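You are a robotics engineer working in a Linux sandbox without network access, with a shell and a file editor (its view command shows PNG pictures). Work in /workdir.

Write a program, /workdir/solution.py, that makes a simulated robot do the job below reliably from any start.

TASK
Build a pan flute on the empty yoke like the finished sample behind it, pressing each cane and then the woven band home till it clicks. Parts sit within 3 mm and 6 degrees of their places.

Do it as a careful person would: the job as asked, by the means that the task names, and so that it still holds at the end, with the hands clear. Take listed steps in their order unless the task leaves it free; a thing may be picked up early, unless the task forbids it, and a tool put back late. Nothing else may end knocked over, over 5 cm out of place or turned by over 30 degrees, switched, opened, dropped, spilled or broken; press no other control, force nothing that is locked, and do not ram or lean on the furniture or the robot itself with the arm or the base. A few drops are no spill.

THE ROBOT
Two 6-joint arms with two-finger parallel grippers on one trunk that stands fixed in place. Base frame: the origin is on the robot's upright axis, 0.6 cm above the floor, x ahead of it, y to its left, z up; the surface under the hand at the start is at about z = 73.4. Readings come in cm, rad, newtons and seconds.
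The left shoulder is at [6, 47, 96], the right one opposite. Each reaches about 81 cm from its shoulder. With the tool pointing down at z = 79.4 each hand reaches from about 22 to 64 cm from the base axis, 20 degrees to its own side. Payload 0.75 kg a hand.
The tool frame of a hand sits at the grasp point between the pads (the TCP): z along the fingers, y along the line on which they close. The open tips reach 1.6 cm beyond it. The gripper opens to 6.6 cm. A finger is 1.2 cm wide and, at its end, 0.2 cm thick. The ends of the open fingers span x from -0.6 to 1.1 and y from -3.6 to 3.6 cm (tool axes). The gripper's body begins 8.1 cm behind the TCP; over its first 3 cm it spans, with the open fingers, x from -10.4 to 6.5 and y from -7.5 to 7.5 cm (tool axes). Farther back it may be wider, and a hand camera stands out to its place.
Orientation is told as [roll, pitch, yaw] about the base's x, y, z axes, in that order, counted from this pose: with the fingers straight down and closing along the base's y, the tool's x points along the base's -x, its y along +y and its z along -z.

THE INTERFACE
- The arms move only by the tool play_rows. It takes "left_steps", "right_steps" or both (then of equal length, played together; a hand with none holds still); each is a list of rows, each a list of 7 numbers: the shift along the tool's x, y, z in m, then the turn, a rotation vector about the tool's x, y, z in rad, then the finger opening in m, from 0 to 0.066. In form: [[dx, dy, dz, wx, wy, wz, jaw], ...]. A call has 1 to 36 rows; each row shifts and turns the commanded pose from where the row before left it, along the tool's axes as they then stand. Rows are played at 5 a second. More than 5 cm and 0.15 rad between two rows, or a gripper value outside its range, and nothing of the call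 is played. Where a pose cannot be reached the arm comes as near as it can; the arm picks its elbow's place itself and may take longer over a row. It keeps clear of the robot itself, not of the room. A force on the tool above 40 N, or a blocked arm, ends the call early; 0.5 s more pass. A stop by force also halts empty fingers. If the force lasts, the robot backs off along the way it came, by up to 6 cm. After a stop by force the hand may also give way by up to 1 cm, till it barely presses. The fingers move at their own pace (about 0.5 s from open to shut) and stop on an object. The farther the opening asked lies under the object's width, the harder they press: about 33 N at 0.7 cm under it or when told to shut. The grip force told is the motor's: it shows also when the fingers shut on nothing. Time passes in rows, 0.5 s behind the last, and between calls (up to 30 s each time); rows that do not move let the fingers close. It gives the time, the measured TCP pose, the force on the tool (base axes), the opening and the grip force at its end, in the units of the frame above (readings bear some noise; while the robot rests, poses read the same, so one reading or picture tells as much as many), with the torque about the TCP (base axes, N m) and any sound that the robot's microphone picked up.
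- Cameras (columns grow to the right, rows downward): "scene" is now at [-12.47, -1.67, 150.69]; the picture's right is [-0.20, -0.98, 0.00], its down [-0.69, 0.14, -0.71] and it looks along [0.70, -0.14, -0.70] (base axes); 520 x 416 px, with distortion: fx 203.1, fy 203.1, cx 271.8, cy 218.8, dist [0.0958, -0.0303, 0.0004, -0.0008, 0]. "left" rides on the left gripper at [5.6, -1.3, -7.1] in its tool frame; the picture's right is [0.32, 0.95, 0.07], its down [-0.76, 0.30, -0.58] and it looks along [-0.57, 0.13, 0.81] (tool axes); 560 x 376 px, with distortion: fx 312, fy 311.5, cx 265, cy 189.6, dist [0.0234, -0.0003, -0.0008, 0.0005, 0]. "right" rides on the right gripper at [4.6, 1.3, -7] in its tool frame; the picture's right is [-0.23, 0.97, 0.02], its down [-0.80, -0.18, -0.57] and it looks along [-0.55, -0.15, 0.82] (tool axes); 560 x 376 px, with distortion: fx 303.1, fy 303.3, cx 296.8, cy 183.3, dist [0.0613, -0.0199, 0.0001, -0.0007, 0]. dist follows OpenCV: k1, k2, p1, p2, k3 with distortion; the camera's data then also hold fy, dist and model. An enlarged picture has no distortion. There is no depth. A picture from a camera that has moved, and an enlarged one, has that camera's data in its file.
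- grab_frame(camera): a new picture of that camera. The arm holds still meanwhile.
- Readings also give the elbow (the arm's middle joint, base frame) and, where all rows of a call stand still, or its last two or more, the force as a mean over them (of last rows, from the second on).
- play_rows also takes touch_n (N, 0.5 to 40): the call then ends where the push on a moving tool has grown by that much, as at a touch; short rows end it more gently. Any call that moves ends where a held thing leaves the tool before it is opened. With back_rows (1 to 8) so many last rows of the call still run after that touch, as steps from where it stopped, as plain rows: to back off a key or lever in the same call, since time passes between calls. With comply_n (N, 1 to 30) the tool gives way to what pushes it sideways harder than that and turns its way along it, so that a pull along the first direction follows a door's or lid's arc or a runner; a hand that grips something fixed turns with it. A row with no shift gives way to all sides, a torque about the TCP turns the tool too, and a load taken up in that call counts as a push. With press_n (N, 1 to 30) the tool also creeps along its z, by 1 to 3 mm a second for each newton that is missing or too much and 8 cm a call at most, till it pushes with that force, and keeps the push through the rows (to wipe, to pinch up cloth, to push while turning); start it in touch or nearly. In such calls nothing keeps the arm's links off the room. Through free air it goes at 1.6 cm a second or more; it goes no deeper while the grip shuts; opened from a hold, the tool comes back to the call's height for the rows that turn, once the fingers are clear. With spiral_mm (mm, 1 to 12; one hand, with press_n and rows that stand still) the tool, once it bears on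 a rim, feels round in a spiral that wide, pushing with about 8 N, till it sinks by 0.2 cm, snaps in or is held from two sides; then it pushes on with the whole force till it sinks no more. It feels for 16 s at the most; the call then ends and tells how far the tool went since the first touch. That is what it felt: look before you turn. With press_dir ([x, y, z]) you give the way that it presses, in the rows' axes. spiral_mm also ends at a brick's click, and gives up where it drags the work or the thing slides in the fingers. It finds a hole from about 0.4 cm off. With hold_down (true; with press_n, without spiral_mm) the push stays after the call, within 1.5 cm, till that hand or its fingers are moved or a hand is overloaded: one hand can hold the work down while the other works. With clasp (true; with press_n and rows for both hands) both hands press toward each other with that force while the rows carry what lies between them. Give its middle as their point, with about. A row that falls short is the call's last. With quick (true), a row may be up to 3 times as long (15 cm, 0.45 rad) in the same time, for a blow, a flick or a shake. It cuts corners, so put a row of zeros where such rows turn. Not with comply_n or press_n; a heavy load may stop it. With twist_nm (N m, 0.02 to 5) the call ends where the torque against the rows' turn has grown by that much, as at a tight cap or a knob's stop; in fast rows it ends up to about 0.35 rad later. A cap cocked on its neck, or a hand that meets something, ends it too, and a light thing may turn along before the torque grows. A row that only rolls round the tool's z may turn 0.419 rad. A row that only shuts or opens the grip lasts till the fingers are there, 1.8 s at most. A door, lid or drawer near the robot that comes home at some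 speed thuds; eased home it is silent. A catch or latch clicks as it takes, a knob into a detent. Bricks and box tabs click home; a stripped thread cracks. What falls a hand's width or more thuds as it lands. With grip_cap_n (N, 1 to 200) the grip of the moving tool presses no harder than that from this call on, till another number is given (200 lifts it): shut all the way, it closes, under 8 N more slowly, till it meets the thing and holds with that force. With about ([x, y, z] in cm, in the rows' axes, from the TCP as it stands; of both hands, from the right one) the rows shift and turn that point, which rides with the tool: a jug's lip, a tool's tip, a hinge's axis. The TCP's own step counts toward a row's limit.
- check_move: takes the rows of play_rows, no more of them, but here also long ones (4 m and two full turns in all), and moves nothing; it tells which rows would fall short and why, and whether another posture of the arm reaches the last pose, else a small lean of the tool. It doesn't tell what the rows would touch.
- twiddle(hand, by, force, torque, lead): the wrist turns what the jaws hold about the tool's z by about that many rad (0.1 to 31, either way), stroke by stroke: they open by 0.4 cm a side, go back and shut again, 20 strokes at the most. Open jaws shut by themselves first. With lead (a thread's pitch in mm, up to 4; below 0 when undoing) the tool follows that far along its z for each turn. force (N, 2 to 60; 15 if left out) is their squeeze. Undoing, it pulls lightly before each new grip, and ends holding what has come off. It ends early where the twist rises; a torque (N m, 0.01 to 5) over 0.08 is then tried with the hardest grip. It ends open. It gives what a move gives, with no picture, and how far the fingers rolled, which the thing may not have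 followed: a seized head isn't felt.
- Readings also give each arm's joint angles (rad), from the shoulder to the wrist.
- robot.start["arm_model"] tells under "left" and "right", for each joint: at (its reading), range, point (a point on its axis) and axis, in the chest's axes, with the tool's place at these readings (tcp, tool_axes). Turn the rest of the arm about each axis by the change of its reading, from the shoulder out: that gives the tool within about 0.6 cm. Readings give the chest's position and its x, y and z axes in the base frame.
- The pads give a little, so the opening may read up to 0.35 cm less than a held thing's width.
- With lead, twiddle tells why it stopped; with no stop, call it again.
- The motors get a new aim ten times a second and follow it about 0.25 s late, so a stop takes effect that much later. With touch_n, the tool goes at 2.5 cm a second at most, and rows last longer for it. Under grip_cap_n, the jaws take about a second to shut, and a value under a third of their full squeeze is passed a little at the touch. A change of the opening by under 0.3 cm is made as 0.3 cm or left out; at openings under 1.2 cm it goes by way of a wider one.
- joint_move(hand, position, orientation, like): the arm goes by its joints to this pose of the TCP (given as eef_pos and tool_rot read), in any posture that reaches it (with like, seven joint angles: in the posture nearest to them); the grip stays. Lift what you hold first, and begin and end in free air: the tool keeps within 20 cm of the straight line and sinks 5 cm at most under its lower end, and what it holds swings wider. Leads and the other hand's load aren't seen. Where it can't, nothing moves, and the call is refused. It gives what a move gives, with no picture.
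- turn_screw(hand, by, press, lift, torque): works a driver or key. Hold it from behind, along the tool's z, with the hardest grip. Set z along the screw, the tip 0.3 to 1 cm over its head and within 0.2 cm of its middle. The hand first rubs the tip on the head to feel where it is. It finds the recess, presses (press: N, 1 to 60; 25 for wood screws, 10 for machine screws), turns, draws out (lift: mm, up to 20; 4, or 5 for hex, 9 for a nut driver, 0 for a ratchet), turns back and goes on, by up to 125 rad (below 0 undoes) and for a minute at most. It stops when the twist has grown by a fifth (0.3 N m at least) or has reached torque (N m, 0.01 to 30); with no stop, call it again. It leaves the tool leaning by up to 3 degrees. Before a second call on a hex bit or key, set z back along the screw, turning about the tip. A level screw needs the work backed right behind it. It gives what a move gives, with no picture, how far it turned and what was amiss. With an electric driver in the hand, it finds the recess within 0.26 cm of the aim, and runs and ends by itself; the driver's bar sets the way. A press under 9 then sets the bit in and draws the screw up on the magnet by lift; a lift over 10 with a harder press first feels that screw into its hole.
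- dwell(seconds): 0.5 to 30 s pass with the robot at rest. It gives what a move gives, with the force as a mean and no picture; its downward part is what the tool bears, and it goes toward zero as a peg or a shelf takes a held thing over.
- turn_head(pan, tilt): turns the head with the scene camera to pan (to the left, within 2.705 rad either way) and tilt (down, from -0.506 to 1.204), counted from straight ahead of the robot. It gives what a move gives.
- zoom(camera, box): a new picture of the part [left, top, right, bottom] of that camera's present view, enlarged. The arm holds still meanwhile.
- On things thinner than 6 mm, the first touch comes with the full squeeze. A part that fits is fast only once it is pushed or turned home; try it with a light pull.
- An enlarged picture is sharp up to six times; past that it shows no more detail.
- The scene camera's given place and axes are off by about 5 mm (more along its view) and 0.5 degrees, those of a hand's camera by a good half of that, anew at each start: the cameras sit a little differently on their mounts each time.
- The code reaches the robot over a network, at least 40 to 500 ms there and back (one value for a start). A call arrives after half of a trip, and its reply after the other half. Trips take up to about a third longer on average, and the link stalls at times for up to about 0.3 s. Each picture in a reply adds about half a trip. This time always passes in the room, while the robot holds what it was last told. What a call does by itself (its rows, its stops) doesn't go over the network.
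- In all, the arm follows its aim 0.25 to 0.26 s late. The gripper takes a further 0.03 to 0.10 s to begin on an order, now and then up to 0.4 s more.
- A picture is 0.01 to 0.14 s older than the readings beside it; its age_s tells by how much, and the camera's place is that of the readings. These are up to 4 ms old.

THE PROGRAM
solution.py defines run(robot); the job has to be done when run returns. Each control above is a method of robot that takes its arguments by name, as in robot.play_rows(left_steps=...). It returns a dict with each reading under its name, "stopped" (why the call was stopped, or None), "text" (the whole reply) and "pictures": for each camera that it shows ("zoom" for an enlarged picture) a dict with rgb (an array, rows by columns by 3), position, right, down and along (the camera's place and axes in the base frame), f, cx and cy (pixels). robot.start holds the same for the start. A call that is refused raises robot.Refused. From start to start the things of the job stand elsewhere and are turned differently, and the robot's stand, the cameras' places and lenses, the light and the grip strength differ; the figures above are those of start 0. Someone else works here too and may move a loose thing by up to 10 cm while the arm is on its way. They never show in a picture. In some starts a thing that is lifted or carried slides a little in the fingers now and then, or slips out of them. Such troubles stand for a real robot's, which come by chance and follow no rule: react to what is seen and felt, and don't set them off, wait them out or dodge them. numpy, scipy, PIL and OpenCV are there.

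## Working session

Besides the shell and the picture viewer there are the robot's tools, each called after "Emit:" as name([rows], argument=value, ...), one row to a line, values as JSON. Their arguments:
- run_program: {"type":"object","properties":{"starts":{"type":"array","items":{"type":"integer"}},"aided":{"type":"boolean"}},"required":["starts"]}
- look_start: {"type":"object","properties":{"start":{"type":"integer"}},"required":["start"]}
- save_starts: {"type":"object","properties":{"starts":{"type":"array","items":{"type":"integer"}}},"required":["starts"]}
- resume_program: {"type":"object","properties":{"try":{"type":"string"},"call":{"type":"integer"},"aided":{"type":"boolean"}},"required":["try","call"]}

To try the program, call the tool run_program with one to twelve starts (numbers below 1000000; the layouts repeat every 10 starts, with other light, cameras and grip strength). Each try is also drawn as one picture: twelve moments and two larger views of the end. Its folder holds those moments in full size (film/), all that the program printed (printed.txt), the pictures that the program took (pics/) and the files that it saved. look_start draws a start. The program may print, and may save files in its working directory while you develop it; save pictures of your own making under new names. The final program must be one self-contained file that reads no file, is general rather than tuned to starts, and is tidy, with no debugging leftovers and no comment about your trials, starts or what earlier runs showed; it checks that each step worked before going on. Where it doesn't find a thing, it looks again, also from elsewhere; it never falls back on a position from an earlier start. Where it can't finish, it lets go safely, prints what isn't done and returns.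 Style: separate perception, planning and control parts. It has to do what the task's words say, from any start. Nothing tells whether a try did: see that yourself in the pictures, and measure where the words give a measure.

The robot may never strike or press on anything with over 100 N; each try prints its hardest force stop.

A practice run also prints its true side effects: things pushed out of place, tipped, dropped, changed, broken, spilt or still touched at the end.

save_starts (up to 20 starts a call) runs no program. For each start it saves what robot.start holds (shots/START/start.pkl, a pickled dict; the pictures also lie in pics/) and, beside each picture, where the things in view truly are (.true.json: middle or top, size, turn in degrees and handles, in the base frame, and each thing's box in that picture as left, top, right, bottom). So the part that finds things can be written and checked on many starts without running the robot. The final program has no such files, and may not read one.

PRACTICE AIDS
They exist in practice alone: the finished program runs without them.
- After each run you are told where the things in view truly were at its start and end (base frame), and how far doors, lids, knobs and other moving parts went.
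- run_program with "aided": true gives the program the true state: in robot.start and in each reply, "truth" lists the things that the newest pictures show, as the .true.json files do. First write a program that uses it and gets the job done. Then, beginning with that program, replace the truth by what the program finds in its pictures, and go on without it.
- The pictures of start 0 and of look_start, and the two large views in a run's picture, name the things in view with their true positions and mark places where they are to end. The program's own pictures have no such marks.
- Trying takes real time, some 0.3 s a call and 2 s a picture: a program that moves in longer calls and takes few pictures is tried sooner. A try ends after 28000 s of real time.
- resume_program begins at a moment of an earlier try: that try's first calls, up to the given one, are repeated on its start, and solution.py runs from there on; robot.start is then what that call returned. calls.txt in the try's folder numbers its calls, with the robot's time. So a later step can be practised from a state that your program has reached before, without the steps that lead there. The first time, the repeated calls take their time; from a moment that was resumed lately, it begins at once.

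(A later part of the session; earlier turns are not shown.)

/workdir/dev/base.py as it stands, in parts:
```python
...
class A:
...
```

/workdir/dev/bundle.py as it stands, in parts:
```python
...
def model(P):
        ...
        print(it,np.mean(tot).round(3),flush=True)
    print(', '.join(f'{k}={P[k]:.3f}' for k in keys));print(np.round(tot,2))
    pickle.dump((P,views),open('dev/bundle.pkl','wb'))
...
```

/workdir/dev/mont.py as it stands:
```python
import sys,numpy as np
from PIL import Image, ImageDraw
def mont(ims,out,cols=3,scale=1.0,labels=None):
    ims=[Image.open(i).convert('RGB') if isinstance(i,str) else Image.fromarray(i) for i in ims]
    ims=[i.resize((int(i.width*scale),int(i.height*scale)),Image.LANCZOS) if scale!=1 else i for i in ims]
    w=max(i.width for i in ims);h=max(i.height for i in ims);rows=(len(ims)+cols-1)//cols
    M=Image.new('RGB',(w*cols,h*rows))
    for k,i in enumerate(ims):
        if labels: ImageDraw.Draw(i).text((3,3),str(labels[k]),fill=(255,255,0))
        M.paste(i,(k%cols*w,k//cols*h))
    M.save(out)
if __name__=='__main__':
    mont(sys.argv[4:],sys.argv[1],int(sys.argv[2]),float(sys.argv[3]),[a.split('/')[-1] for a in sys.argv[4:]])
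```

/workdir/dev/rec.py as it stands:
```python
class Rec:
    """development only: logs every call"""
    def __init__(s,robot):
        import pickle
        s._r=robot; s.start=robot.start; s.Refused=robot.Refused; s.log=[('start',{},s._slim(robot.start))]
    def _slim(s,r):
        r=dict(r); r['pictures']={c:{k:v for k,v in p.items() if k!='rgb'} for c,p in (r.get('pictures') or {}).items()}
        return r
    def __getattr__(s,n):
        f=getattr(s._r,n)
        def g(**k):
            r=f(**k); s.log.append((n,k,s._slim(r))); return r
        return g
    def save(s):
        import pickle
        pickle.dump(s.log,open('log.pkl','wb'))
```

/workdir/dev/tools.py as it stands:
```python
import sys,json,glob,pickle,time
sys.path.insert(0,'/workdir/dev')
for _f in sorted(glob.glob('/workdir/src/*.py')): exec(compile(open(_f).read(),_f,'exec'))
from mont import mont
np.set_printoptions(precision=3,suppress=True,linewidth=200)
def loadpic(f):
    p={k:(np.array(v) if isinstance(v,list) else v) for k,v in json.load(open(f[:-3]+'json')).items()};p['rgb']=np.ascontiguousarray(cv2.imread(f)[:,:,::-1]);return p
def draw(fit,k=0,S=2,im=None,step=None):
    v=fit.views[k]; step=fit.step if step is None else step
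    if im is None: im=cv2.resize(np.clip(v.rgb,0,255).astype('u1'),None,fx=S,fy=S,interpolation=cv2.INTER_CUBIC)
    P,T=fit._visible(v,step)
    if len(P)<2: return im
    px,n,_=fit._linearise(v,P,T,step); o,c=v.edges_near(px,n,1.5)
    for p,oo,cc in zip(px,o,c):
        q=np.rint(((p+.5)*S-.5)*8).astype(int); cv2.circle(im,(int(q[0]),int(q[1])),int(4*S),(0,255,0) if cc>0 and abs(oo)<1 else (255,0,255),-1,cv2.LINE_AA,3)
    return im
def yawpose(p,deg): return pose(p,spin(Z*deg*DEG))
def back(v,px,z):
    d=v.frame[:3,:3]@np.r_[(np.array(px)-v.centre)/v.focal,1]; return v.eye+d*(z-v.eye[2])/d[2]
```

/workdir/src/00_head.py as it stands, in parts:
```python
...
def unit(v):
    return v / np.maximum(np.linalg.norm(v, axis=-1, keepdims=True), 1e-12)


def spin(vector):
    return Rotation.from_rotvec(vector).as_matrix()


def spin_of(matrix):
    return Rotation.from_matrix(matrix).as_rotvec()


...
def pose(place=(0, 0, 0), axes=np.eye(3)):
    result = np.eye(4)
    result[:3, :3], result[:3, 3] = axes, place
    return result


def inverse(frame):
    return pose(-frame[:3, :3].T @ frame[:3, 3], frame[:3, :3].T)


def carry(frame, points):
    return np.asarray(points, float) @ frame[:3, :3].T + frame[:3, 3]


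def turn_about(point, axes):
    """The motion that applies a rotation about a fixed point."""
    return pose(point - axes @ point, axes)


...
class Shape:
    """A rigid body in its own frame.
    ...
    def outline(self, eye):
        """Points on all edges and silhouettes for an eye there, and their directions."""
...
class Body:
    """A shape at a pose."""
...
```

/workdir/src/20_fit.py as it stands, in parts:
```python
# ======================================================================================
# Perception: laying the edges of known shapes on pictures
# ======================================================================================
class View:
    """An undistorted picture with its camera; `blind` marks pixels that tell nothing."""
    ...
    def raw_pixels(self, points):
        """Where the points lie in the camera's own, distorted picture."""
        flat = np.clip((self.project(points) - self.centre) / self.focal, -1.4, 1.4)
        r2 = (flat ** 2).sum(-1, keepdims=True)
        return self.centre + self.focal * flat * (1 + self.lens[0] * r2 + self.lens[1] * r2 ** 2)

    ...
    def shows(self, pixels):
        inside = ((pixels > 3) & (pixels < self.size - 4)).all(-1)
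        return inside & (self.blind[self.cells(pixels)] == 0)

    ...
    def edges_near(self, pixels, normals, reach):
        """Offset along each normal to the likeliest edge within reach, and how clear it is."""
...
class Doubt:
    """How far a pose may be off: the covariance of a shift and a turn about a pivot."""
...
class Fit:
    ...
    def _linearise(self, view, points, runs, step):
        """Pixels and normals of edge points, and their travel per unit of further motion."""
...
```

View /workdir/dev/m.png

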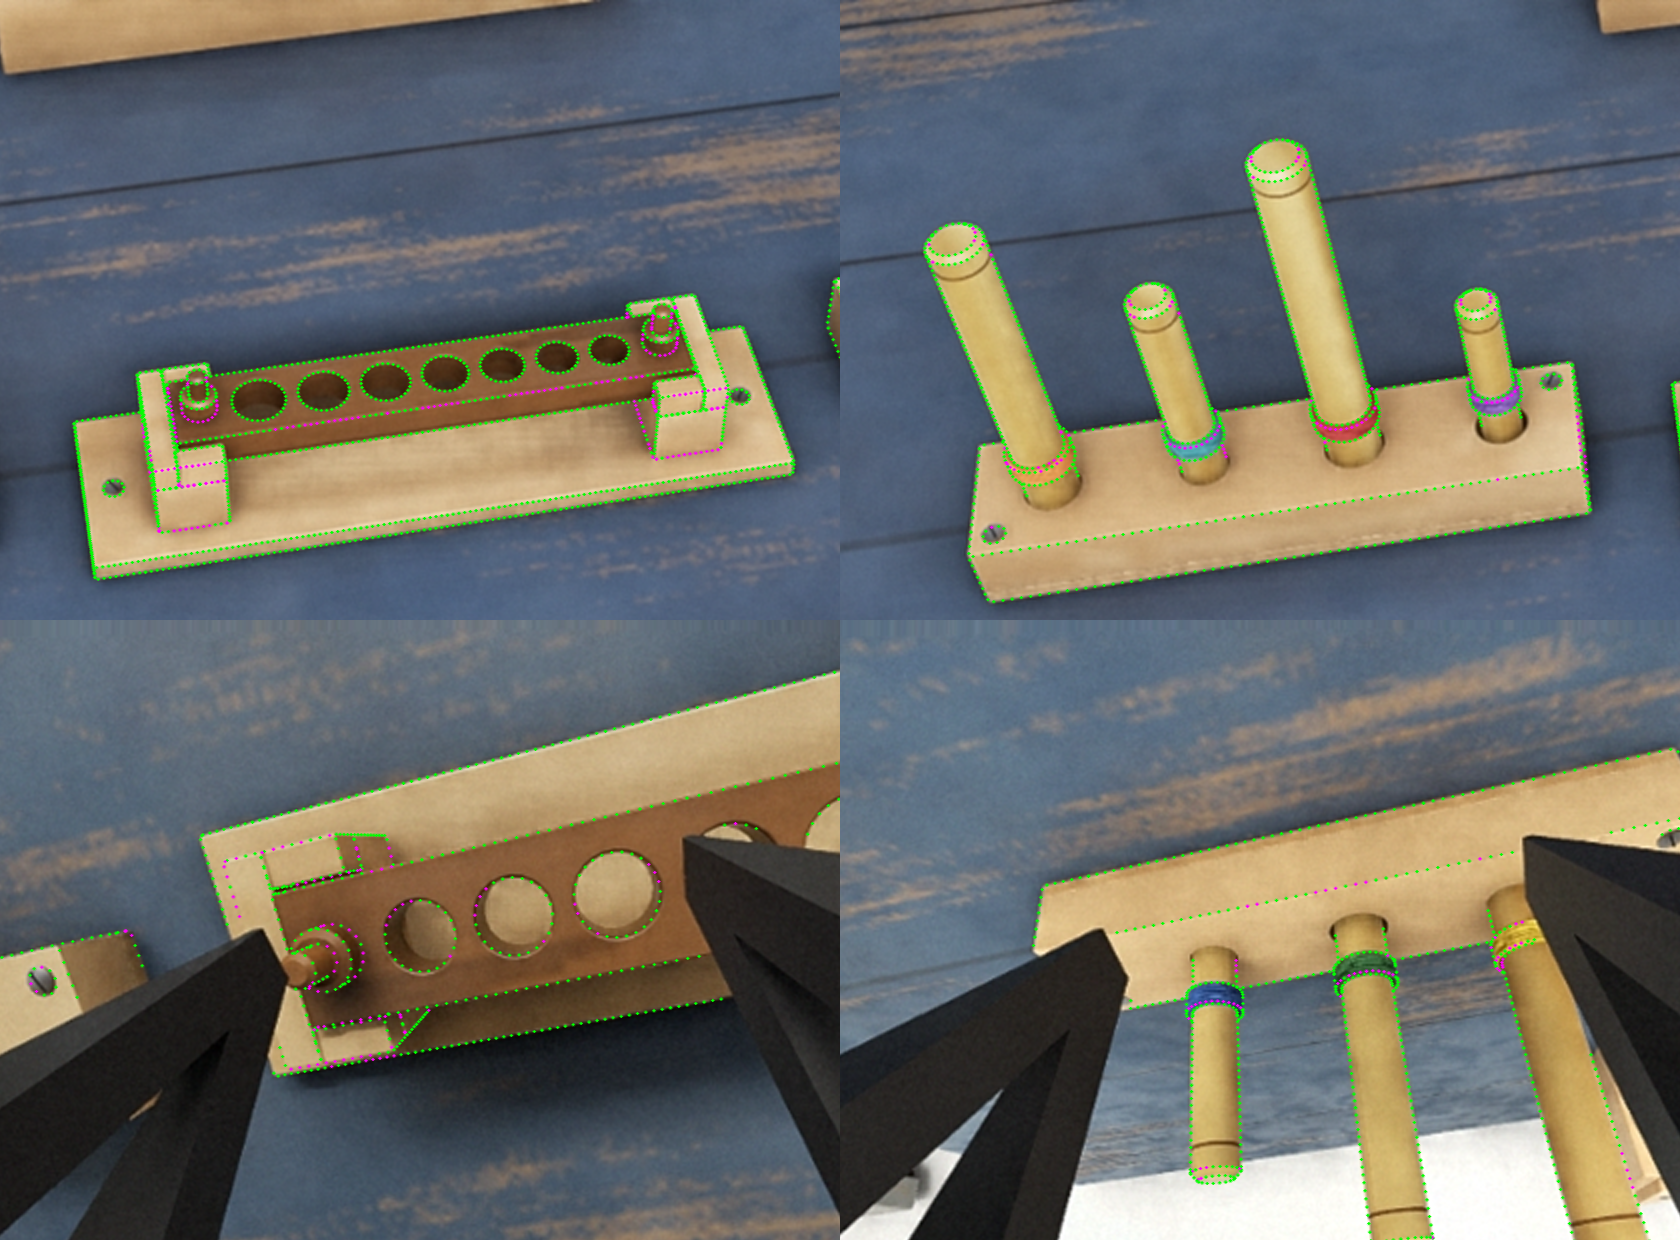

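```bash
cd /workdir
cat > src/10_parts.py <<'EOF'
# ======================================================================================
# The parts. Their frames have x along the row of holes, from wide to narrow, and z up.
# ======================================================================================

CANE_NAMES = ("red", "orange", "yellow", "green", "teal", "blue", "purple")
CANE_LENGTHS = (16.5, 14.7, 13.1, 12.3, 11.0, 9.8, 8.7)
CANE_RADII = (0.95, 0.91, 0.87, 0.83, 0.79, 0.75, 0.71)
HOLES = (-6.36, -4.0, -1.72, 0.48, 2.6, 4.64, 6.6)
COLLAR_LOW, COLLAR_HIGH = 3.6, 4.3
YOKE_LOW, YOKE_TOP, BAND_SEAT, PEG_TOP, PEG_X = 3.1, 4.4, 5.1, 6.3, 8.5
BAND_HEIGHT, BAND_WIDTH = 1.6, 3.0
RACK_TOP, RACK_FLOOR, RACK_PITCH = 2.6, 0.5, 5.2
SIDES = (-1, 1)

STAND = Shape(
    boxes=[((-13, -3.5, 0), (13, 3.5, 0.68))]
    + [((s * 7.92, -2.38, 0.68), (s * 10.5, 2.38, YOKE_LOW)) for s in SIDES]
    + [((s * 9.6, -2.38, YOKE_LOW), (s * 10.5, 2.38, 4.1)) for s in SIDES]
    + [((s * 7.92, t * 1.6, YOKE_LOW), (s * 9.6, t * 2.38, 4.1)) for s in SIDES for t in SIDES],
    rings=[(s * 11.9, 0, 0.68, 0.38) for s in SIDES])
YOKE = Shape(
    boxes=[((-9.5, -1.49, YOKE_LOW), (9.5, 1.49, YOKE_TOP))],
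    posts=[(s * PEG_X, 0, *part) for s in SIDES for part in
           ((YOKE_TOP, BAND_SEAT, 0.64, 0.64), (BAND_SEAT, 6.05, 0.34, 0.34), (6.05, PEG_TOP, 0.34, 0.15))],
    rings=[(x, 0, YOKE_TOP, r + 0.03) for x, r in zip(HOLES, CANE_RADII)], spacing=0.22)
RACK = Shape(boxes=[((-10.5, -2.5, 0), (10.5, 2.5, RACK_TOP))],
             rings=[(s * 9.7, s * 1.7, RACK_TOP, 0.38) for s in SIDES])
BAND = Shape(
    boxes=[((-9.5, -BAND_WIDTH / 2, 0), (9.5, BAND_WIDTH / 2, BAND_HEIGHT))],
    rings=[(x, 0, z, r + 0.055) for x, r in zip(HOLES, CANE_RADII) for z in (0, BAND_HEIGHT)]
    + [(s * PEG_X, 0, z, 0.37) for s in SIDES for z in (0, BAND_HEIGHT)], spacing=0.22)
CANES = [Shape(posts=[(0, 0, 0, 0.1, r - 0.1, r), (0, 0, 0.1, COLLAR_LOW, r, r),
                      (0, 0, COLLAR_LOW, COLLAR_HIGH, r + 0.2, r + 0.2),
                      (0, 0, COLLAR_HIGH, length - 0.24, r, r),
                      (0, 0, length - 0.24, length, r, r - 0.22)], spacing=0.15)
         for length, r in zip(CANE_LENGTHS, CANE_RADII)]


EOF
cat > src/40_kin.py <<'EOF'
# ======================================================================================
# Planning: the arms' kinematics
# ======================================================================================

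JOINTS = [0, 1, 3, 4, 5, 6]  # the third of the seven readings is a fixed joint
TOOL_DOWN = np.diag([-1.0, 1.0, -1.0])


def turn_onto(axis, a, b):
    """The angle about the axis that takes a toward b."""
    return np.arctan2(axis @ np.cross(a, b), a @ b - (a @ axis) * (b @ axis))


class Linkage:
    """One arm: waist, shoulder, elbow and a wrist whose three axes meet in a point."""

    def __init__(self, model, chest):
        self.limits = np.array(model["range"])[JOINTS]
        self.points = carry(chest, np.array(model["point"])[JOINTS])
        self.axes = unit(np.array(model["axis"])[JOINTS]) @ chest[:3, :3].T
        self.tool = chest @ pose(model["tcp"], spin(spin_of(np.transpose(model["tool_axes"]))))
        self.tool, self.points, self.axes = self.links(-np.array(model["at"])[JOINTS])
        self.shoulder = self.points[1]

    def links(self, q):
        """The tool's pose, and a point on each joint's axis and its direction."""
        motion, points, axes = np.eye(4), [], []
        for point, axis, turn in zip(self.points, self.axes, spin(self.axes * q[:, None])):
            points.append(carry(motion, point))
            axes.append(motion[:3, :3] @ axis)
            motion = motion @ turn_about(point, turn)
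        return motion @ self.tool, np.array(points), np.array(axes)

    def forward(self, q):
        return self.links(q)[0]

    def jacobian(self, q):
        tool, points, axes = self.links(q)
        return np.vstack([np.cross(axes, tool[:3, 3] - points).T, axes.T])

    def postures(self, tool):
        """The elbow-up joint angles that give the tool this pose: none, one or two sets."""
        axes, upper, fore = self.axes, self.points[2] - self.shoulder, self.points[4] - self.points[2]
        wrist = carry(tool @ inverse(self.tool), self.points[4]) - self.shoulder
        cosine = (wrist @ wrist - upper @ upper - fore @ fore) / (2 * np.sqrt(upper @ upper * (fore @ fore)))
        if abs(cosine) >= 1:
            return []
        waist = turn_onto(axes[0], X, wrist)
        elbow = turn_onto(axes[2], fore, upper) + np.arccos(cosine)
        lift = turn_onto(axes[1], upper + spin(axes[2] * elbow) @ fore, spin(-axes[0] * waist) @ wrist)
        first, second, third = spin(axes[:3] * [[waist], [lift], [elbow]])
        rest = (first @ second @ third).T @ tool[:3, :3] @ self.tool[:3, :3].T
        found = []
        for side in SIDES:
            roll = turn_onto(axes[3], side * np.cross(axes[4], axes[5]), rest @ axes[5])
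            unrolled = spin(-axes[3] * roll) @ rest
            bend = turn_onto(axes[4], axes[5], unrolled @ axes[5])
            twist = turn_onto(axes[5], axes[4], spin(-axes[4] * bend) @ unrolled @ axes[4])
            found.append(np.array([waist, lift, elbow, roll, bend, twist]))
        return [q for q in found if self.leeway(q) > 0]

    def leeway(self, q):
        """How far the joint nearest to its stop is from it."""
        return min((q - self.limits[:, 0]).min(), (self.limits[:, 1] - q).min())

    def nearest(self, tool, q):
        """The posture for this pose that is most like q, or None."""
        return min(self.postures(tool), key=lambda other: np.abs(other - q).sum(), default=None)


EOF
cat >> dev/tools.py <<'EOF'
def rpose(r,h): return pose(r[h+'_eef_pos'],Rotation.from_euler('xyz',r[h+'_tool_rot']).as_matrix()@TOOL_DOWN)
def rq(r,h): return np.array(r[h+'_joint angles'])[JOINTS]
def linkage(s,h): return Linkage(s['arm_model'][h],pose(s['chest position'],np.transpose(s['chest axes'])))
EOF
python3 - <<'EOF'
exec(open('dev/tools.py').read())
log=pickle.load(open('runs/004_start0/log.pkl','rb'))
K={h:linkage(log[0][2],h) for h in('left','right')}
print(K['left'].points,K['left'].axes,K['right'].axes,K['right'].tool,sep='\n')
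prev=log[0][2]
for n,a,r in log:
    if n=='joint_move':
        h=a['hand'];k=K[h];q=rq(r,h);T=rpose(r,h);F=k.forward(q)
        C=pose(a['position'],Rotation.from_euler('xyz',a['orientation']).as_matrix()@TOOL_DOWN)
        qc=k.nearest(C,q);J=k.jacobian(q);J[:3]/=100
        if qc is None: print('none',q);continue
        print(h[0],'fk',np.linalg.norm(F[:3,3]-T[:3,3]).round(2),np.abs(k.forward(qc)-C).max().round(3),'e',np.round((qc-q)*1e3).astype(int),'dir',np.sign(np.round(q-rq(prev,h),2)).astype(int),'tau',(J.T@np.r_[r[h+'_force'],r[h+'_moment']]).round(2))
        prev=r
EOF
```

```text
[[  6.009  46.999  91.18 ]
 [  6.009  46.999  95.99 ]
 [ 11.968  47.001 125.988]
 [ 11.972  46.997 145.984]
 [ 11.974  46.995 155.982]
 [ 11.972  47.001 166.454]]
[[ 0.  0. -1.]
 [ 0.  1.  0.]
 [ 0.  1. -0.]
 [-0. -0. -1.]
 [ 0.  1.  0.]
 [-0.  0. -1.]]
[[ 0.  0.  1.]
 [ 0.  1.  0.]
 [ 0.  1.  0.]
 [ 0. -0.  1.]
 [ 0.  1.  0.]
 [ 0. -0.  1.]]
[[  1.     -0.     -0.001  11.939]
 [  0.      1.      0.    -47.005]
 [  0.001  -0.      1.    175.961]
 [  0.      0.      0.      1.   ]]
l fk 0.03 0.008 e [ -4 -20  -1   3   4  -8] dir [-1 -1  1  0  1 -1] tau [-0.01  0.01 -1.77 -0.01 -1.22  0.06]
r fk 0.05 0.009 e [ -5 -14   0   9   1   5] dir [-1  0  1  1 -1  1] tau [-0.14 -0.03 -0.67  0.14 -0.13 -0.1 ]
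r fk 0.03 0.012 e [ -3 -14  -3   3   5   7] dir [ 0  0  0  0 -1  1] tau [-0.28  0.32 -0.3   0.16 -0.2  -0.03]
r fk 0.04 0.009 e [ -3 -13  -3   3   3 -10] dir [ 0  0  0  0  0 -1] tau [-0.21  0.2  -0.14  0.21 -0.13  0.11]
r fk 0.05 0.006 e [ -3 -21 -17   0   1  -3] dir [-1 -1 -1 -1  1 -1] tau [-0.05  0.84  0.95  0.04  0.06 -0.01]
r fk 0.04 0.009 e [ -3  -9 -23   2   2   9] dir [ 1  1 -1  1  1  1] tau [ 0.06  0.87  2.98 -0.11  2.62 -0.09]
r fk 0.04 0.007 e [  4 -34  -1  -1  -1   4] dir [ 1 -1  1 -1 -1  1] tau [-0.26 -0.46 -3.17 -0.04 -2.2  -0.01]
r fk 0.03 0.01 e [-1 -8 -9  2  9 -1] dir [-1  1 -1  1  1 -1] tau [ 0.3  -0.64 -0.55  0.07 -0.37  0.11]
r fk 0.04 0.006 e [  2 -39   0  -2  -2   5] dir [ 1 -1  1 -1 -1  1] tau [ 0.07 -0.86 -3.33  0.05 -2.86 -0.09]
r fk 0.07 0.007 e [ -1  -8 -23  -1   4   5] dir [ 1  1 -1  0  1  1] tau [-0.2   1.7   3.41 -0.08  2.99 -0.08]
r fk 0.03 0.005 e [ -5 -38   1   1  -2  -6] dir [-1 -1  1  0 -1 -1] tau [-0.16 -0.62 -3.01 -0.04 -2.25  0.09]
r fk 0.06 0.004 e [  3  -6 -24   1   4  -9] dir [ 1  1 -1  0  1 -1] tau [-0.77  1.45  3.17 -0.19  2.66  0.08]
r fk 0.06 0.009 e [  5 -32  -2  -9  -1   9] dir [ 1 -1  1 -1 -1  1] tau [ 0.22 -0.22 -2.23 -0.26 -1.15 -0.03]
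r fk 0.04 0.007 e [ -4 -33 -17   6   2  -5] dir [-1 -1 -1  1  1 -1] tau [-0.05  1.98  1.2   0.01 -0.06  0.08]
r fk 0.05 0.007 e [ -1  -6   1   9   7 -11] dir [-1  1  1  1  1 -1] tau [-0.23 -0.9  -0.79 -0.06 -0.16  0.07]
r fk 0.03 0.004 e [  4 -26   4  -3  -5  -4] dir [ 1 -1  1 -1 -1 -1] tau [-0.23  0.6  -1.32  0.11 -0.95  0.14]
r fk 0.03 0.006 e [ -6 -24 -16   2   3   7] dir [-1 -1 -1  0  1  1] tau [ 0.2   1.33  1.2   0.12  0.06 -0.02]
r fk 0.01 0.007 e [  4 -20   3 -16  -9  19] dir [ 1  0  1 -1 -1  1] tau [-0.66  0.17 -1.24 -0.15 -0.28 -0.04]
r fk 0.03 0.007 e [ -7 -23 -16   5   1 -10] dir [-1 -1 -1  1  1 -1] tau [0.41 1.04 1.01 0.23 0.06 0.07]
r fk 0.08 0.009 e [ -3  -4 -27   4  11  -3] dir [-1  1 -1  1  1 -1] tau [0.38 0.99 2.63 0.14 1.58 0.09]
r fk 0.07 0.006 e [  1 -33  -1   1  -4   7] dir [ 1 -1  1 -1 -1  1] tau [ 0.23 -0.6  -2.79  0.08 -1.85 -0.06]
r fk 0.06 0.005 e [ -3 -27  -8   1   4 -10] dir [-1 -1  1  0 -1 -1] tau [-0.5  -0.14 -1.82 -0.14 -1.28  0.08]
r fk 0.07 0.006 e [ -3 -22   0   3   3   8] dir [-1 -1  1  0  1  1] tau [ 0.04 -0.29 -2.21 -0.03 -1.39 -0.11]
l fk 0.04 0.013 e [ -2  -5 -23  -1   1   7] dir [ 1  1 -1  0 -1  1] tau [ 0.14  1.03  2.7   0.06  1.82 -0.08]
l fk 0.07 0.014 e [  2 -34   2  -7  -6   7] dir [ 1 -1  1 -1 -1  1] tau [ 0.78  0.39 -2.04 -0.15 -1.4  -0.03]
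l fk 0.03 0.013 e [ -4  -7 -23   3   4  -6] dir [-1  1 -1  1  1 -1] tau [ 0.08  0.98  2.8  -0.01  1.93  0.08]
l fk 0.1 0.007 e [ -5 -19  -5   1  -7  -8] dir [-1  1 -1  0  1 -1] tau [-0.    1.93  3.21  0.06  2.97  0.12]
```

```bash
cd /workdir; cat > dev/fingers.py <<'EOF'
exec(open('dev/tools.py').read())
P=dict(a0=-.6,a1=.6,dy=0,zt=1.6,th=.2,bx=.2,by=.42,cx=-.33,cy=.13,zt1=0.)
def model(P,w=6.59):
    g=type('o',(),P);L=[]
    for s in (-1,1):
        y=w/2+g.dy
        L+=[((g.a0,s*y,g.zt),(g.a1,s*y,g.zt+g.zt1)),((g.a1,s*(y+g.th),g.zt),(g.a1+3*g.bx,s*(y+g.th+3*g.by),g.zt-3)),((g.a0,s*y,g.zt),(g.a0+3*g.cx,s*(y+3*g.cy),g.zt-3))]
    return [Body(Shape(lines=L,spacing=.1137),pose())]
views=[]
for s in range(40):
    d=pickle.load(open(f'shots/{s}/start.pkl','rb'))
    for h in ('left','right'):
        v=View(d['pictures'][h]);v.frame=inverse(rpose(d,h))@v.frame;views.append(v)
keys=list(P);P0=dict(P);sig={k:.3 for k in keys};sig.update(dy=.02)
for it in range(5):
    B=model(P);Bs=[model({**P,k:P[k]+1e-5}) for k in keys]
    H=np.diag([1/sig[k]**2 for k in keys]);b=-H@np.array([P[k]-P0[k] for k in keys]);tot=[];st=[];fits=[]
    for v in views:
        D=Doubt(v.eye,.25,.3*DEG);fit=Fit(B,[v],D,tries=1500);v._gaps=None;fits.append(fit)
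        p,t=B[0].shape.outline(v.eye)
        px,n,Jc=fit._linearise(v,p,t,fit.step);reach=[8,5,3,2,1.5][it]
        o,c=v.edges_near(px,n,reach);w=c*np.maximum(1-(o/reach)**2,0)**2*v.shows(px)
        J=np.array([((B2[0].shape.outline(v.eye)[0]-p)*Jc[:,:3]).sum(1)/1e-5 for B2 in Bs]).T
        Pi=np.linalg.inv(D.spread);A=np.linalg.inv(Jc.T@(w[:,None]*Jc)+Pi);C=J.T@(w[:,None]*Jc)
        if it<2 or fit.support[0]>.6: H+=J.T@(w[:,None]*J)-C@A@C.T;b+=J.T@(w*o)-C@A@(Jc.T@(w*o)-Pi@fit.step)
        tot.append(fit.support[0]);st.append(fit.step)
    for k,x in zip(keys,np.linalg.solve(H,b)):P[k]+=x
    print(it,np.mean(tot).round(3),np.sort(tot)[:6],np.mean(st,0),np.std(st,0),flush=True)
print(', '.join(f'{k}={P[k]:.3f}' for k in keys))
mont([draw(fits[i],S=1) for i in np.argsort(tot)[[0,1,2]]],'dev/m.png',3)
EOF
time python3 dev/fingers.py
```

```text
0 0.745 [0.664 0.675 0.68  0.693 0.698 0.708] [ 0.262  0.001  0.045 -0.    -0.002  0.   ] [0.236 0.162 0.226 0.002 0.001 0.003]
1 0.966 [0.844 0.901 0.912 0.913 0.919 0.92 ] [ 0.002  0.002 -0.009  0.     0.001  0.   ] [0.234 0.157 0.229 0.002 0.002 0.003]
2 0.977 [0.872 0.909 0.911 0.929 0.932 0.941] [ 0.006  0.002 -0.002  0.     0.     0.   ] [0.235 0.157 0.229 0.002 0.002 0.003]
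3 0.976 [0.872 0.906 0.911 0.929 0.939 0.941] [ 0.006  0.002 -0.001  0.     0.     0.   ] [0.235 0.157 0.229 0.002 0.002 0.003]
4 0.976 [0.864 0.906 0.911 0.929 0.939 0.941] [ 0.006  0.002 -0.     0.     0.     0.   ] [0.235 0.157 0.229 0.002 0.002 0.003]
a0=-0.138, a1=0.820, dy=-0.016, zt=1.605, th=0.260, bx=0.208, by=0.416, cx=-0.353, cy=0.096, zt1=-0.004
real	0m39.927s
user	0m38.372s
sys	0m2.108s
```

View /workdir/dev/m.png

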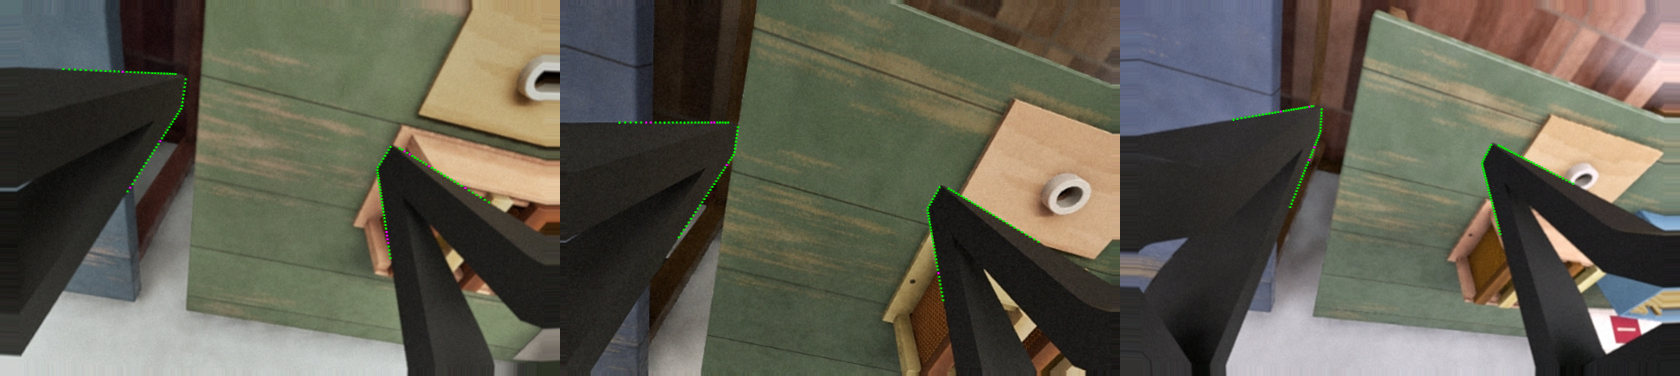

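```bash
cd /workdir; python3 - <<'EOF'
s=open('src/40_kin.py').read()
a=s.index('    def postures')
s=s[:a]+'''    def posture(self, tool):
        """The joint angles for this pose with the elbow up and the wrist bent forward, or None."""
        axes, upper, fore = self.axes, self.points[2] - self.shoulder, self.points[4] - self.points[2]
        wrist = carry(tool @ inverse(self.tool), self.points[4]) - self.shoulder
        lengths = np.linalg.norm([upper, fore], axis=1)
        cosine = (wrist @ wrist - lengths @ lengths) / (2 * lengths.prod())
        if abs(cosine) >= 1:
            return None
        waist = turn_onto(axes[0], X, wrist)
        elbow = turn_onto(axes[2], fore, upper) + np.arccos(cosine)
        lift = turn_onto(axes[1], upper + spin(axes[2] * elbow) @ fore, spin(-axes[0] * waist) @ wrist)
        first, second, third = spin(axes[:3] * [[waist], [lift], [elbow]])
        rest = (first @ second @ third).T @ tool[:3, :3] @ self.tool[:3, :3].T
        roll = turn_onto(axes[3], np.cross(axes[4], self.tool[:3, 2]), rest @ self.tool[:3, 2])
        rest = spin(-axes[3] * roll) @ rest
        bend = turn_onto(axes[4], axes[5], rest @ axes[5])
        twist = turn_onto(axes[5], axes[4], spin(-axes[4] * bend) @ rest @ axes[4])
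        q = np.array([waist, lift, elbow, roll, bend, twist])
        if self.leeway(q) <= 0:
            return None
        reached = self.forward(q)
        miss = np.r_[tool[:3, 3] - reached[:3, 3], spin_of(tool[:3, :3] @ reached[:3, :3].T)]
        return q + np.linalg.solve(self.jacobian(q), miss)

    def leeway(self, q):
        """How far the posture is from a joint's stop, a straight elbow or a straight wrist."""
        return min((q - self.limits[:, 0]).min(), (self.limits[:, 1] - q).min(),
                   q[2] - 0.38, q[4] - 0.15)


'''
open('src/40_kin.py','w').write(s)
EOF
cat > src/15_hand.py <<'EOF'
# ======================================================================================
# The gripper, in its tool frame
# ======================================================================================

OPEN = 6.6
TIP = np.array([0.34, 0.0, 1.6])
# Cross-sections of a finger: z, least x, greatest x, inner and outer face beyond the opening.
FINGER = np.array([(1.6, -0.14, 0.82, 0.0, 0.25), (-1.4, -1.2, 1.44, 0.28, 1.49),
                   (-4.3, -2.5, 2.1, 0.65, 2.8), (-5.5, -3.0, 3.1, 0.8, 2.9),
                   (-7.2, -2.1, 2.1, 0.9, 2.9)])
PALM = [((-2.1, -7.5, -10.2), (3.1, 7.5, -7.2)), ((-3.8, -1.6, -13.6), (1.4, 1.6, -8.6)),
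        ((-11.4, -2.6, -14.2), (-3.8, 2.6, -9.6)), ((-2.8, -2.8, -20.0), (2.8, 2.8, -13.6))]


def finger_section(z):
    return [np.interp(-z, -FINGER[:, 0], FINGER[:, k]) for k in range(1, 5)]


def finger_points(jaw, side, levels):
    return np.array([(x, side * (jaw / 2 + y), z) for z in levels
                     for cut in [finger_section(z)] for x in cut[:2] for y in cut[2:]])


def fingertip_shape(jaw):
    """The edges of the fingertips that stand out in the hand's own camera."""
    lines = []
    for side in SIDES:
        corners = finger_points(jaw - 0.03, side, FINGER[:2, 0])
        lines += [corners[[0, 2]], corners[[3, 7]], corners[[0, 4]]]
    return Shape(lines=lines, spacing=0.1)


def hand_shape(jaw, camera):
    """Boxes round the fingers, the palm and the camera at that pose."""
    middle = carry(camera, -Z)
    boxes = PALM + [(middle - 1.1, middle + 1.1)]
    for front, back in itertools.pairwise((1.6, 0.8, 0.0, -1.4, -3.0, -4.5, -7.2)):
        low, high, _, outer = finger_section(max(back, -5.5))
        inner = finger_section(front)[2]
        boxes += [((low, side * (jaw / 2 + inner), back), (high, side * (jaw / 2 + outer), front))
                  for side in SIDES]
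    return Shape(boxes, spacing=1.2)


EOF
cat > src/60_arm.py <<'EOF'
# ======================================================================================
# Control: one arm
# ======================================================================================

class Trouble(Exception):
    """A step did not work."""


class Arm:
    """Drives one soft arm along joint paths and keeps count of its commanded posture, the aim."""

    FRICTION = np.array([0.003, 0.014, 0.012, 0.004, 0.004, 0.007])  # lag of each moving joint

    def __init__(self, robot, name):
        start = robot.start
        self.robot, self.name, self.side = robot, name, 1 if name == "left" else -1
        self.linkage = Linkage(start["arm_model"][name],
                               pose(start["chest position"], np.transpose(start["chest axes"])))
        self.jaw, self.load, self.clicks = OPEN, None, 0
        self.read(start)
        self.aim, self.aim_known = self.q + self.sag(self.q), False
        self.camera = inverse(self.tool) @ View(start["pictures"][name]).frame

    def read(self, reply):
        turn = Rotation.from_euler("xyz", reply[self.name + "_tool_rot"]).as_matrix()
        self.tool = pose(reply[self.name + "_eef_pos"], turn @ TOOL_DOWN)
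        self.q = np.array(reply[self.name + "_joint angles"])[JOINTS]
        self.width = reply[self.name + "_grip_width"]
        self.force = np.array(reply[self.name + "_force"])
        self.clicks += reply["text"].count("click")
        self.reply = reply

    def sag(self, q):
        """How far the aim has to lie beyond a posture to bear the arm's weight."""
        tool, points, _ = self.linkage.links(q)
        out = unit((points[4] - points[1]) * (1, 1, 0))
        elbow, hand = (points[2] - points[1]) @ out, (0.8 * points[4] + 0.2 * tool[:3, 3] - points[2]) @ out
        return np.array([0, -0.00055 * elbow - 0.00035 * hand, -0.00038 * hand, 0, 0, 0])

    def play(self, aims, **options):
        """Sends the aim through these postures, one to a row. False if the robot stopped."""
        for first in range(0, len(aims), 36):
            part = [self.aim, *aims[first:first + 36]]
            steps = [inverse(a) @ b for a, b in itertools.pairwise(map(self.linkage.forward, part))]
            rows = [np.r_[step[:3, 3] / 100, spin_of(step[:3, :3]), self.jaw / 100].tolist()
                    for step in steps]
            reply = self.robot.play_rows(**{self.name + "_steps": rows}, **options)
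            self.read(reply)
            self.aim = part[-1]
            if reply["stopped"]:
                self.aim, self.aim_known = self.q + self.sag(self.q), False
                return False
        return True

    def paced(self, aims, pace):
        """The path from the present aim through these, cut into rows that ease in and out."""
        corners = np.array([self.aim, *aims])
        lengths = [0.0]
        for a, b in itertools.pairwise(corners):
            rates = np.array([self.linkage.jacobian(q) @ (b - a) for q in (a, (a + b) / 2, b)])
            lengths.append(max(np.linalg.norm(rates[:, :3], axis=1).max(),
                               30 * np.linalg.norm(rates[:, 3:], axis=1).max(),
                               20 * np.abs(b - a).max(), 1e-6))
        marks = np.cumsum(lengths)
        count = int(np.ceil(marks[-1] / pace)) + 2
        speeds = np.minimum(np.minimum(np.arange(count), np.arange(count)[::-1]) + 1, 3)
        stops = np.cumsum(speeds) / speeds.sum() * marks[-1]
        return list(np.column_stack([np.interp(stops, marks, joint) for joint in corners.T]))

    def jump(self, q):
        """Goes to a posture by the robot's own joint move, which also makes the aim known."""
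        aim = q + self.sag(q)
        tool = self.linkage.forward(aim)
        angles = Rotation.from_matrix(tool[:3, :3] @ TOOL_DOWN).as_euler("xyz")
        reply = self.robot.joint_move(hand=self.name, position=tool[:3, 3].tolist(),
                                      orientation=angles.tolist(), like=np.insert(aim, 2, 0).tolist())
        self.read(reply)
        self.aim_known = not reply["stopped"]
        self.aim = aim if self.aim_known else self.q + self.sag(self.q)

    def grip(self, jaw):
        self.jaw = jaw
        self.play([self.aim] * 2)


EOF
cat > dev/exp_common.py <<'EOF'
np.set_printoptions(precision=3,suppress=True,linewidth=200)
def extra(r): return ' | '.join(l for l in r['text'].split('\n') if not l.startswith(('left_','right_','chest','head','clock','left joints','right joints')))
def show(a,t=''): print(t,a.tool[:3,3],'e',np.round((a.aim-a.q)*1e3).astype(int),'F',a.force,'w',a.width,a.reply[a.name+'_gripper_force'],extra(a.reply))
def truth(r,name): return [t for t in r['truth'] if t['name'].startswith(name)][0]
def szoom(robot,Xp,w=40,cam='scene',view=None):
    u,v=(view or View(robot.start['pictures']['scene'])).raw_pixels(np.array(Xp,float))
    return View(robot.zoom(camera=cam,box=[int(u-w),int(v-w*.8),int(u+w),int(v+w*.8)])['pictures']['zoom'])
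def slant(p,az,th,depth=0.7): return pose(p,spin(Z*az*DEG)@spin(-Y*th*DEG)@TOOL_DOWN)@pose([-.3,0,-depth])
def settle(a,T,n=3):
    g=a.linkage.posture(T)
    a.play(a.paced([g+a.sag(g)+a.FRICTION*np.sign(g-a.q)],1.5))
    for i in range(n): a.play(a.paced([a.aim+g-a.q],1))
EOF
cat src/*.py dev/rec.py dev/exp_common.py - > solution.py <<'EOF'
def run(robot):
    robot=Rec(robot)
    L=Arm(robot,'left');R=Arm(robot,'right');K=R.linkage
    def own(a):
        v=View(robot.grab_frame(camera=a.name)['pictures'][a.name]);v.frame=a.tool@a.camera;return v
    v=own(R);f=Fit([Body(fingertip_shape(R.width),R.tool)],[v],Doubt(v.eye,.25,.3*DEG));print(f.step,f.support)
    R.camera=inverse(f.frame)@v.frame
    L.jump(L.linkage.posture(slant([35,-12,88],-60,20)))
    cane=Body(CANES[2],pose([52,-36.8,73.9]))
    for depth in (1.2,0.0,-1.0,0.7):
        G=slant([0,0,8.5],45,60,depth)
        if depth==1.2:
            R.jump(K.posture(pose([0,0,10])@cane.frame@G@pose([0,0,-6])))
        for off in (5,1.5,0) if depth==1.2 else (0,):
            settle(R,cane.frame@G@pose([0,0,-off]),2)
            f=Fit([cane],[own(R)],Doubt(R.tool[:3,3],.8 if off==5 else .3,2*DEG));cane.frame=f.frame;print(off,f.step,f.support)
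        settle(R,cane.frame@G,2)
        R.grip(0);show(R,f'depth {depth}');print(truth(R.reply,'yellow'))
        if depth!=0.7: R.grip(OPEN)
    settle(R,pose([0,0,5])@R.tool,0);show(R,'lifted');print(truth(R.reply,'yellow'))
    own(R)
    settle(R,pose([-8,8,1])@R.tool,0)
    szoom(robot,R.tool[:3,3]-[0,0,4],30);v=own(L);szoom(robot,R.tool[:3,3]-[0,0,6],70,'left',v)
    settle(R,slant([51.0,-34,76+8.5+.6],60,60));show(R,'over rack')
    for i in range(14):
        ok=R.play(R.paced([K.posture(pose([0,0,-.25])@K.forward(R.aim))],1));show(R,'push');t=truth(R.reply,'yellow');print('     ',t['centre'],t['tilt'])
        if not ok or R.force[2]>28 or t['tilt']>8: break
    szoom(robot,R.tool[:3,3]-[0,0,4],30)
    robot.save()
EOF
```

```text
(no output)
```

Emit:
run_program(starts=[0], aided=true)

```text
start 0: the program ran to its end; ended at 101 s after 71 calls; force stops 17, the hardest at 64 N; side effects: flute cane is still touched; picture: runs/007_start0/film.png
truly, at the start (base frame, cm): red-banded cane middle [52.4, 9.4, 82.2], turned -91.0 degrees; orange-banded cane middle [52.5, 19.8, 81.3], turned -91.0 degrees; yellow-banded cane middle [52.0, -36.8, 80.5], turned -91.0 degrees; green-banded cane middle [51.9, -42.0, 80.1], turned -91.0 degrees; teal-banded cane middle [52.5, 14.6, 79.4], turned -91.0 degrees; blue-banded cane middle [51.9, -47.2, 78.8], turned -91.0 degrees; purple-banded cane middle [52.4, 4.2, 78.3], turned -91.0 degrees; woven band middle [34.4, -28.9, 74.2], turned 87.0 degrees; flute yoke middle [51.2, -15.0, 78.1], turned -91.0 degrees
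truly, at the end (base frame, cm): red-banded cane middle [52.4, 9.4, 82.2], turned -91.0 degrees; orange-banded cane middle [52.5, 19.8, 81.3], turned -91.0 degrees; yellow-banded cane middle [51.0, -33.6, 82.7], turned -75.0 degrees; green-banded cane middle [54.5, -42.8, 80.7], turned -105.0 degrees; teal-banded cane middle [52.5, 14.6, 79.4], turned -91.0 degrees; blue-banded cane middle [51.9, -47.2, 78.8], turned -91.0 degrees; purple-banded cane middle [52.4, 4.2, 78.3], turned -91.0 degrees; woven band middle [34.4, -28.9, 74.2], turned 87.0 degrees; flute yoke middle [51.2, -15.0, 78.1], turned -91.0 degrees; finished sample flute middle [80.2, -15.3, 91.6], turned -91.0 degrees
   4   0   2  -3] F [ 4.7  0.1 -5.2] w 1.57 33.2 stops so far: 17, the hardest at 64 N
{'name': 'yellow-banded cane', 'centre': [52.0, -37.0, 85.3], 'size': [2.1, 2.1, 13.1], 'yaw': -97.0, 'tilt': 2, 'foot_top_z': [78.7, 91.9]}
over rack [ 50.73 -34.43  85.5 ] e [  0 -17  -8  -1   3  -2] F [-1.4  0.3 -0.7] w 1.55 32.7 stops so far: 17, the hardest at 64 N
push [ 50.73 -34.43  85.5 ] e [  0 -10  -8   5   3 -11] F [-3.6  0.3  1. ] w 1.55 32.7 stops so far: 17, the hardest at 64 N
      [50.3, -34.2, 83.5] 1
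push [ 50.72 -34.43  85.31] e [  0  -9  -8   7   3 -15] F [-2.8  0.4  1.2] w 1.55 33.3 stops so far: 17, the hardest at 64 N
      [50.3, -34.2, 83.3] 1
push [ 50.7  -34.42  85.08] e [  0 -10  -8   7   3 -17] F [-4.7  0.9  3. ] w 1.55 33.1 stops so far: 17, the hardest at 64 N
      [50.2, -34.2, 83.1] 1
push [ 50.7  -34.46  84.8 ] e [  0 -10  -8   7   4 -14] F [-3.2  1.   3.4] w 1.55 33.4 stops so far: 17, the hardest at 64 N
      [50.2, -34.2, 82.8] 1
push [ 50.7  -34.43  84.68] e [  0  -6  -9   7   4 -18] F [-4.5 -0.4  4. ] w 1.55 33.2 stops so far: 17, the hardest at 64 N
      [50.2, -34.2, 82.7] 1
push [ 50.8  -34.43  84.69] e [  0  -3  -9   4   0 -18] F [-5.4 -0.4  7.7] w 1.55 32.8 stops so far: 17, the hardest at 64 N
      [50.3, -34.1, 82.7] 2
push [ 50.9  -34.39  84.68] e [  0  -1  -8   0  -4 -19] F [-5.3  0.4  8.1] w 1.55 32.8 stops so far: 17, the hardest at 64 N
      [50.4, -34.1, 82.7] 3
push [ 50.94 -34.36  84.67] e [  0   4  -7  -2  -6 -21] F [-7.1 -0.3 10.5] w 1.55 33.6 stops so far: 17, the hardest at 64 N
      [50.5, -34.1, 82.7] 3
push [ 51.08 -34.29  84.67] e [  0   6  -3  -4 -11 -21] F [-6.2  0.3 13.6] w 1.57 32.9 stops so far: 17, the hardest at 64 N
      [50.6, -34.0, 82.7] 4
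push [ 51.17 -34.29  84.65] e [  0  11  -3  -6 -12 -22] F [-5.6  0.9 13.9] w 1.57 32.9 stops so far: 17, the hardest at 64 N
      [50.7, -34.0, 82.7] 5
push [ 51.35 -34.2   84.63] e [  0  11   1 -10 -17 -22] F [-5.6  0.8 16.4] w 1.57 33.2 stops so far: 17, the hardest at 64 N
      [50.8, -33.9, 82.7] 6
push [ 51.43 -34.15  84.62] e [ -1  14   3 -10 -18 -25] F [-5.7  1.6 18.1] w 1.57 32.9 stops so far: 17, the hardest at 64 N
      [50.9, -33.9, 82.7] 7
push [ 51.5  -34.02  84.58] e [ -5  19   4 -12 -18 -26] F [-4.9  1.  19.2] w 1.57 33.2 stops so far: 17, the hardest at 64 N
      [51.0, -33.7, 82.7] 8
push [ 51.56 -33.91  84.51] e [ -7  21   7 -13 -20 -27] F [-4.8  2.7 19.4] w 1.57 33.1 stops so far: 17, the hardest at 64 N
      [51.0, -33.6, 82.7] 9
```

```bash
cd /workdir; head -16 runs/007_start0/printed.txt | cut -c1-170; python3 - <<'EOF'
exec(open('dev/tools.py').read());exec(open('dev/exp_common.py').read())
log=pickle.load(open('runs/007_start0/log.pkl','rb'))
k=0
for i,(n,a,r) in enumerate(log):
    if r['stopped'] and k<2: print(i,r['stopped'],r['right_eef_pos'],r['right_force'],extra(r));k+=1
fs=sorted(glob.glob('runs/007_start0/pics/*.png'))[3:]
mont([fs[i] for i in (1,3,-5,-4,-3,-2)],'dev/m.png',3,0.9)
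EOF
```

```text
[ 0.002 -0.176  0.14  -0.003  0.001 -0.001] [0.9922126608481802]
5 [ 0.54  -0.094  0.411  0.006 -0.025 -0.015] [0.7938768304358514]
1.5 [ 0.031 -0.022 -0.049 -0.01   0.018 -0.009] [0.7620401954106565]
0 [ 0.135  0.071  0.177 -0.011  0.027 -0.002] [0.7668983508978149]
depth 1.2 [ 51.12 -38.81  84.63] e [  0 -16  -7   2   7  -3] F [-2.5  0.3 -0.1] w 0.0 24.6 stops so far: 8, the hardest at 58 N
{'name': 'yellow-banded cane', 'centre': [52.0, -36.8, 80.5], 'size': [2.1, 2.1, 13.1], 'yaw': -90.0, 'tilt': 1, 'foot_top_z': [73.9, 87.1]}
0 [-0.08   0.02  -0.115  0.001 -0.013  0.001] [0.8079256523241363]
depth 0.0 [ 51.13 -38.68  84.62] e [  4 -13 -12  -3   8   0] F [ 3.3 -1.3 -3.2] w 0.0 26.3 stops so far: 14, the hardest at 62 N
{'name': 'yellow-banded cane', 'centre': [52.0, -36.7, 80.5], 'size': [2.1, 2.1, 13.1], 'yaw': -98.0, 'tilt': 1, 'foot_top_z': [73.9, 87.1]}
0 [-0.037 -0.07  -0.717  0.012 -0.012 -0.001] [0.8218295824506349]
depth -1.0 [ 53.36 -36.37  81.54] e [ -9  -9 -13  -2   1  -4] F [-3.7  1.1  3.2] w 1.22 33.2 stops so far: 17, the hardest at 64 N
{'name': 'yellow-banded cane', 'centre': [52.1, -36.7, 80.5], 'size': [2.1, 2.1, 13.1], 'yaw': -98.0, 'tilt': 2, 'foot_top_z': [73.9, 87.1]}
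0 [ 0.094  0.065  0.046 -0.003  0.003  0.   ] [0.6861239867904733]
depth 0.7 [ 52.44 -37.18  82.46] e [  3 -24  -7  -3   7 -11] F [ 0.9 -0.7 -0.3] w 1.57 32.9 stops so far: 17, the hardest at 64 N
{'name': 'yellow-banded cane', 'centre': [52.0, -36.8, 80.5], 'size': [2.1, 2.1, 13.1], 'yaw': -98.0, 'tilt': 0, 'foot_top_z': [73.9, 87.1]}
lifted [ 52.38 -37.33  87.25] e [ -2 -32   4   0   2  -3] F [ 4.7  0.1 -5.2] w 1.57 33.2 stops so far: 17, the hardest at 64 N
8 stopped in row 5 (right hand): the force on the tool passed its limit at 40 N (the readings are from after the stop); the commanded pose is now the measured one [50.32, -38.83, 84.62] [-10.7, -2.7, 5.9] stops so far: 1, the hardest at 40 N | stopped in row 5 (right hand): the force on the tool passed its limit at 40 N (the readings are from after the stop); the commanded pose is now the measured one
10 stopped in row 3 (right hand): the force on the tool passed its limit at 44 N (the readings are from after the stop); the commanded pose is now the measured one [50.48, -38.79, 84.69] [-11.1, -2.1, 6.2] stops so far: 2, the hardest at 44 N | stopped in row 3 (right hand): the force on the tool passed its limit at 44 N (the readings are from after the stop); the commanded pose is now the measured one
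```

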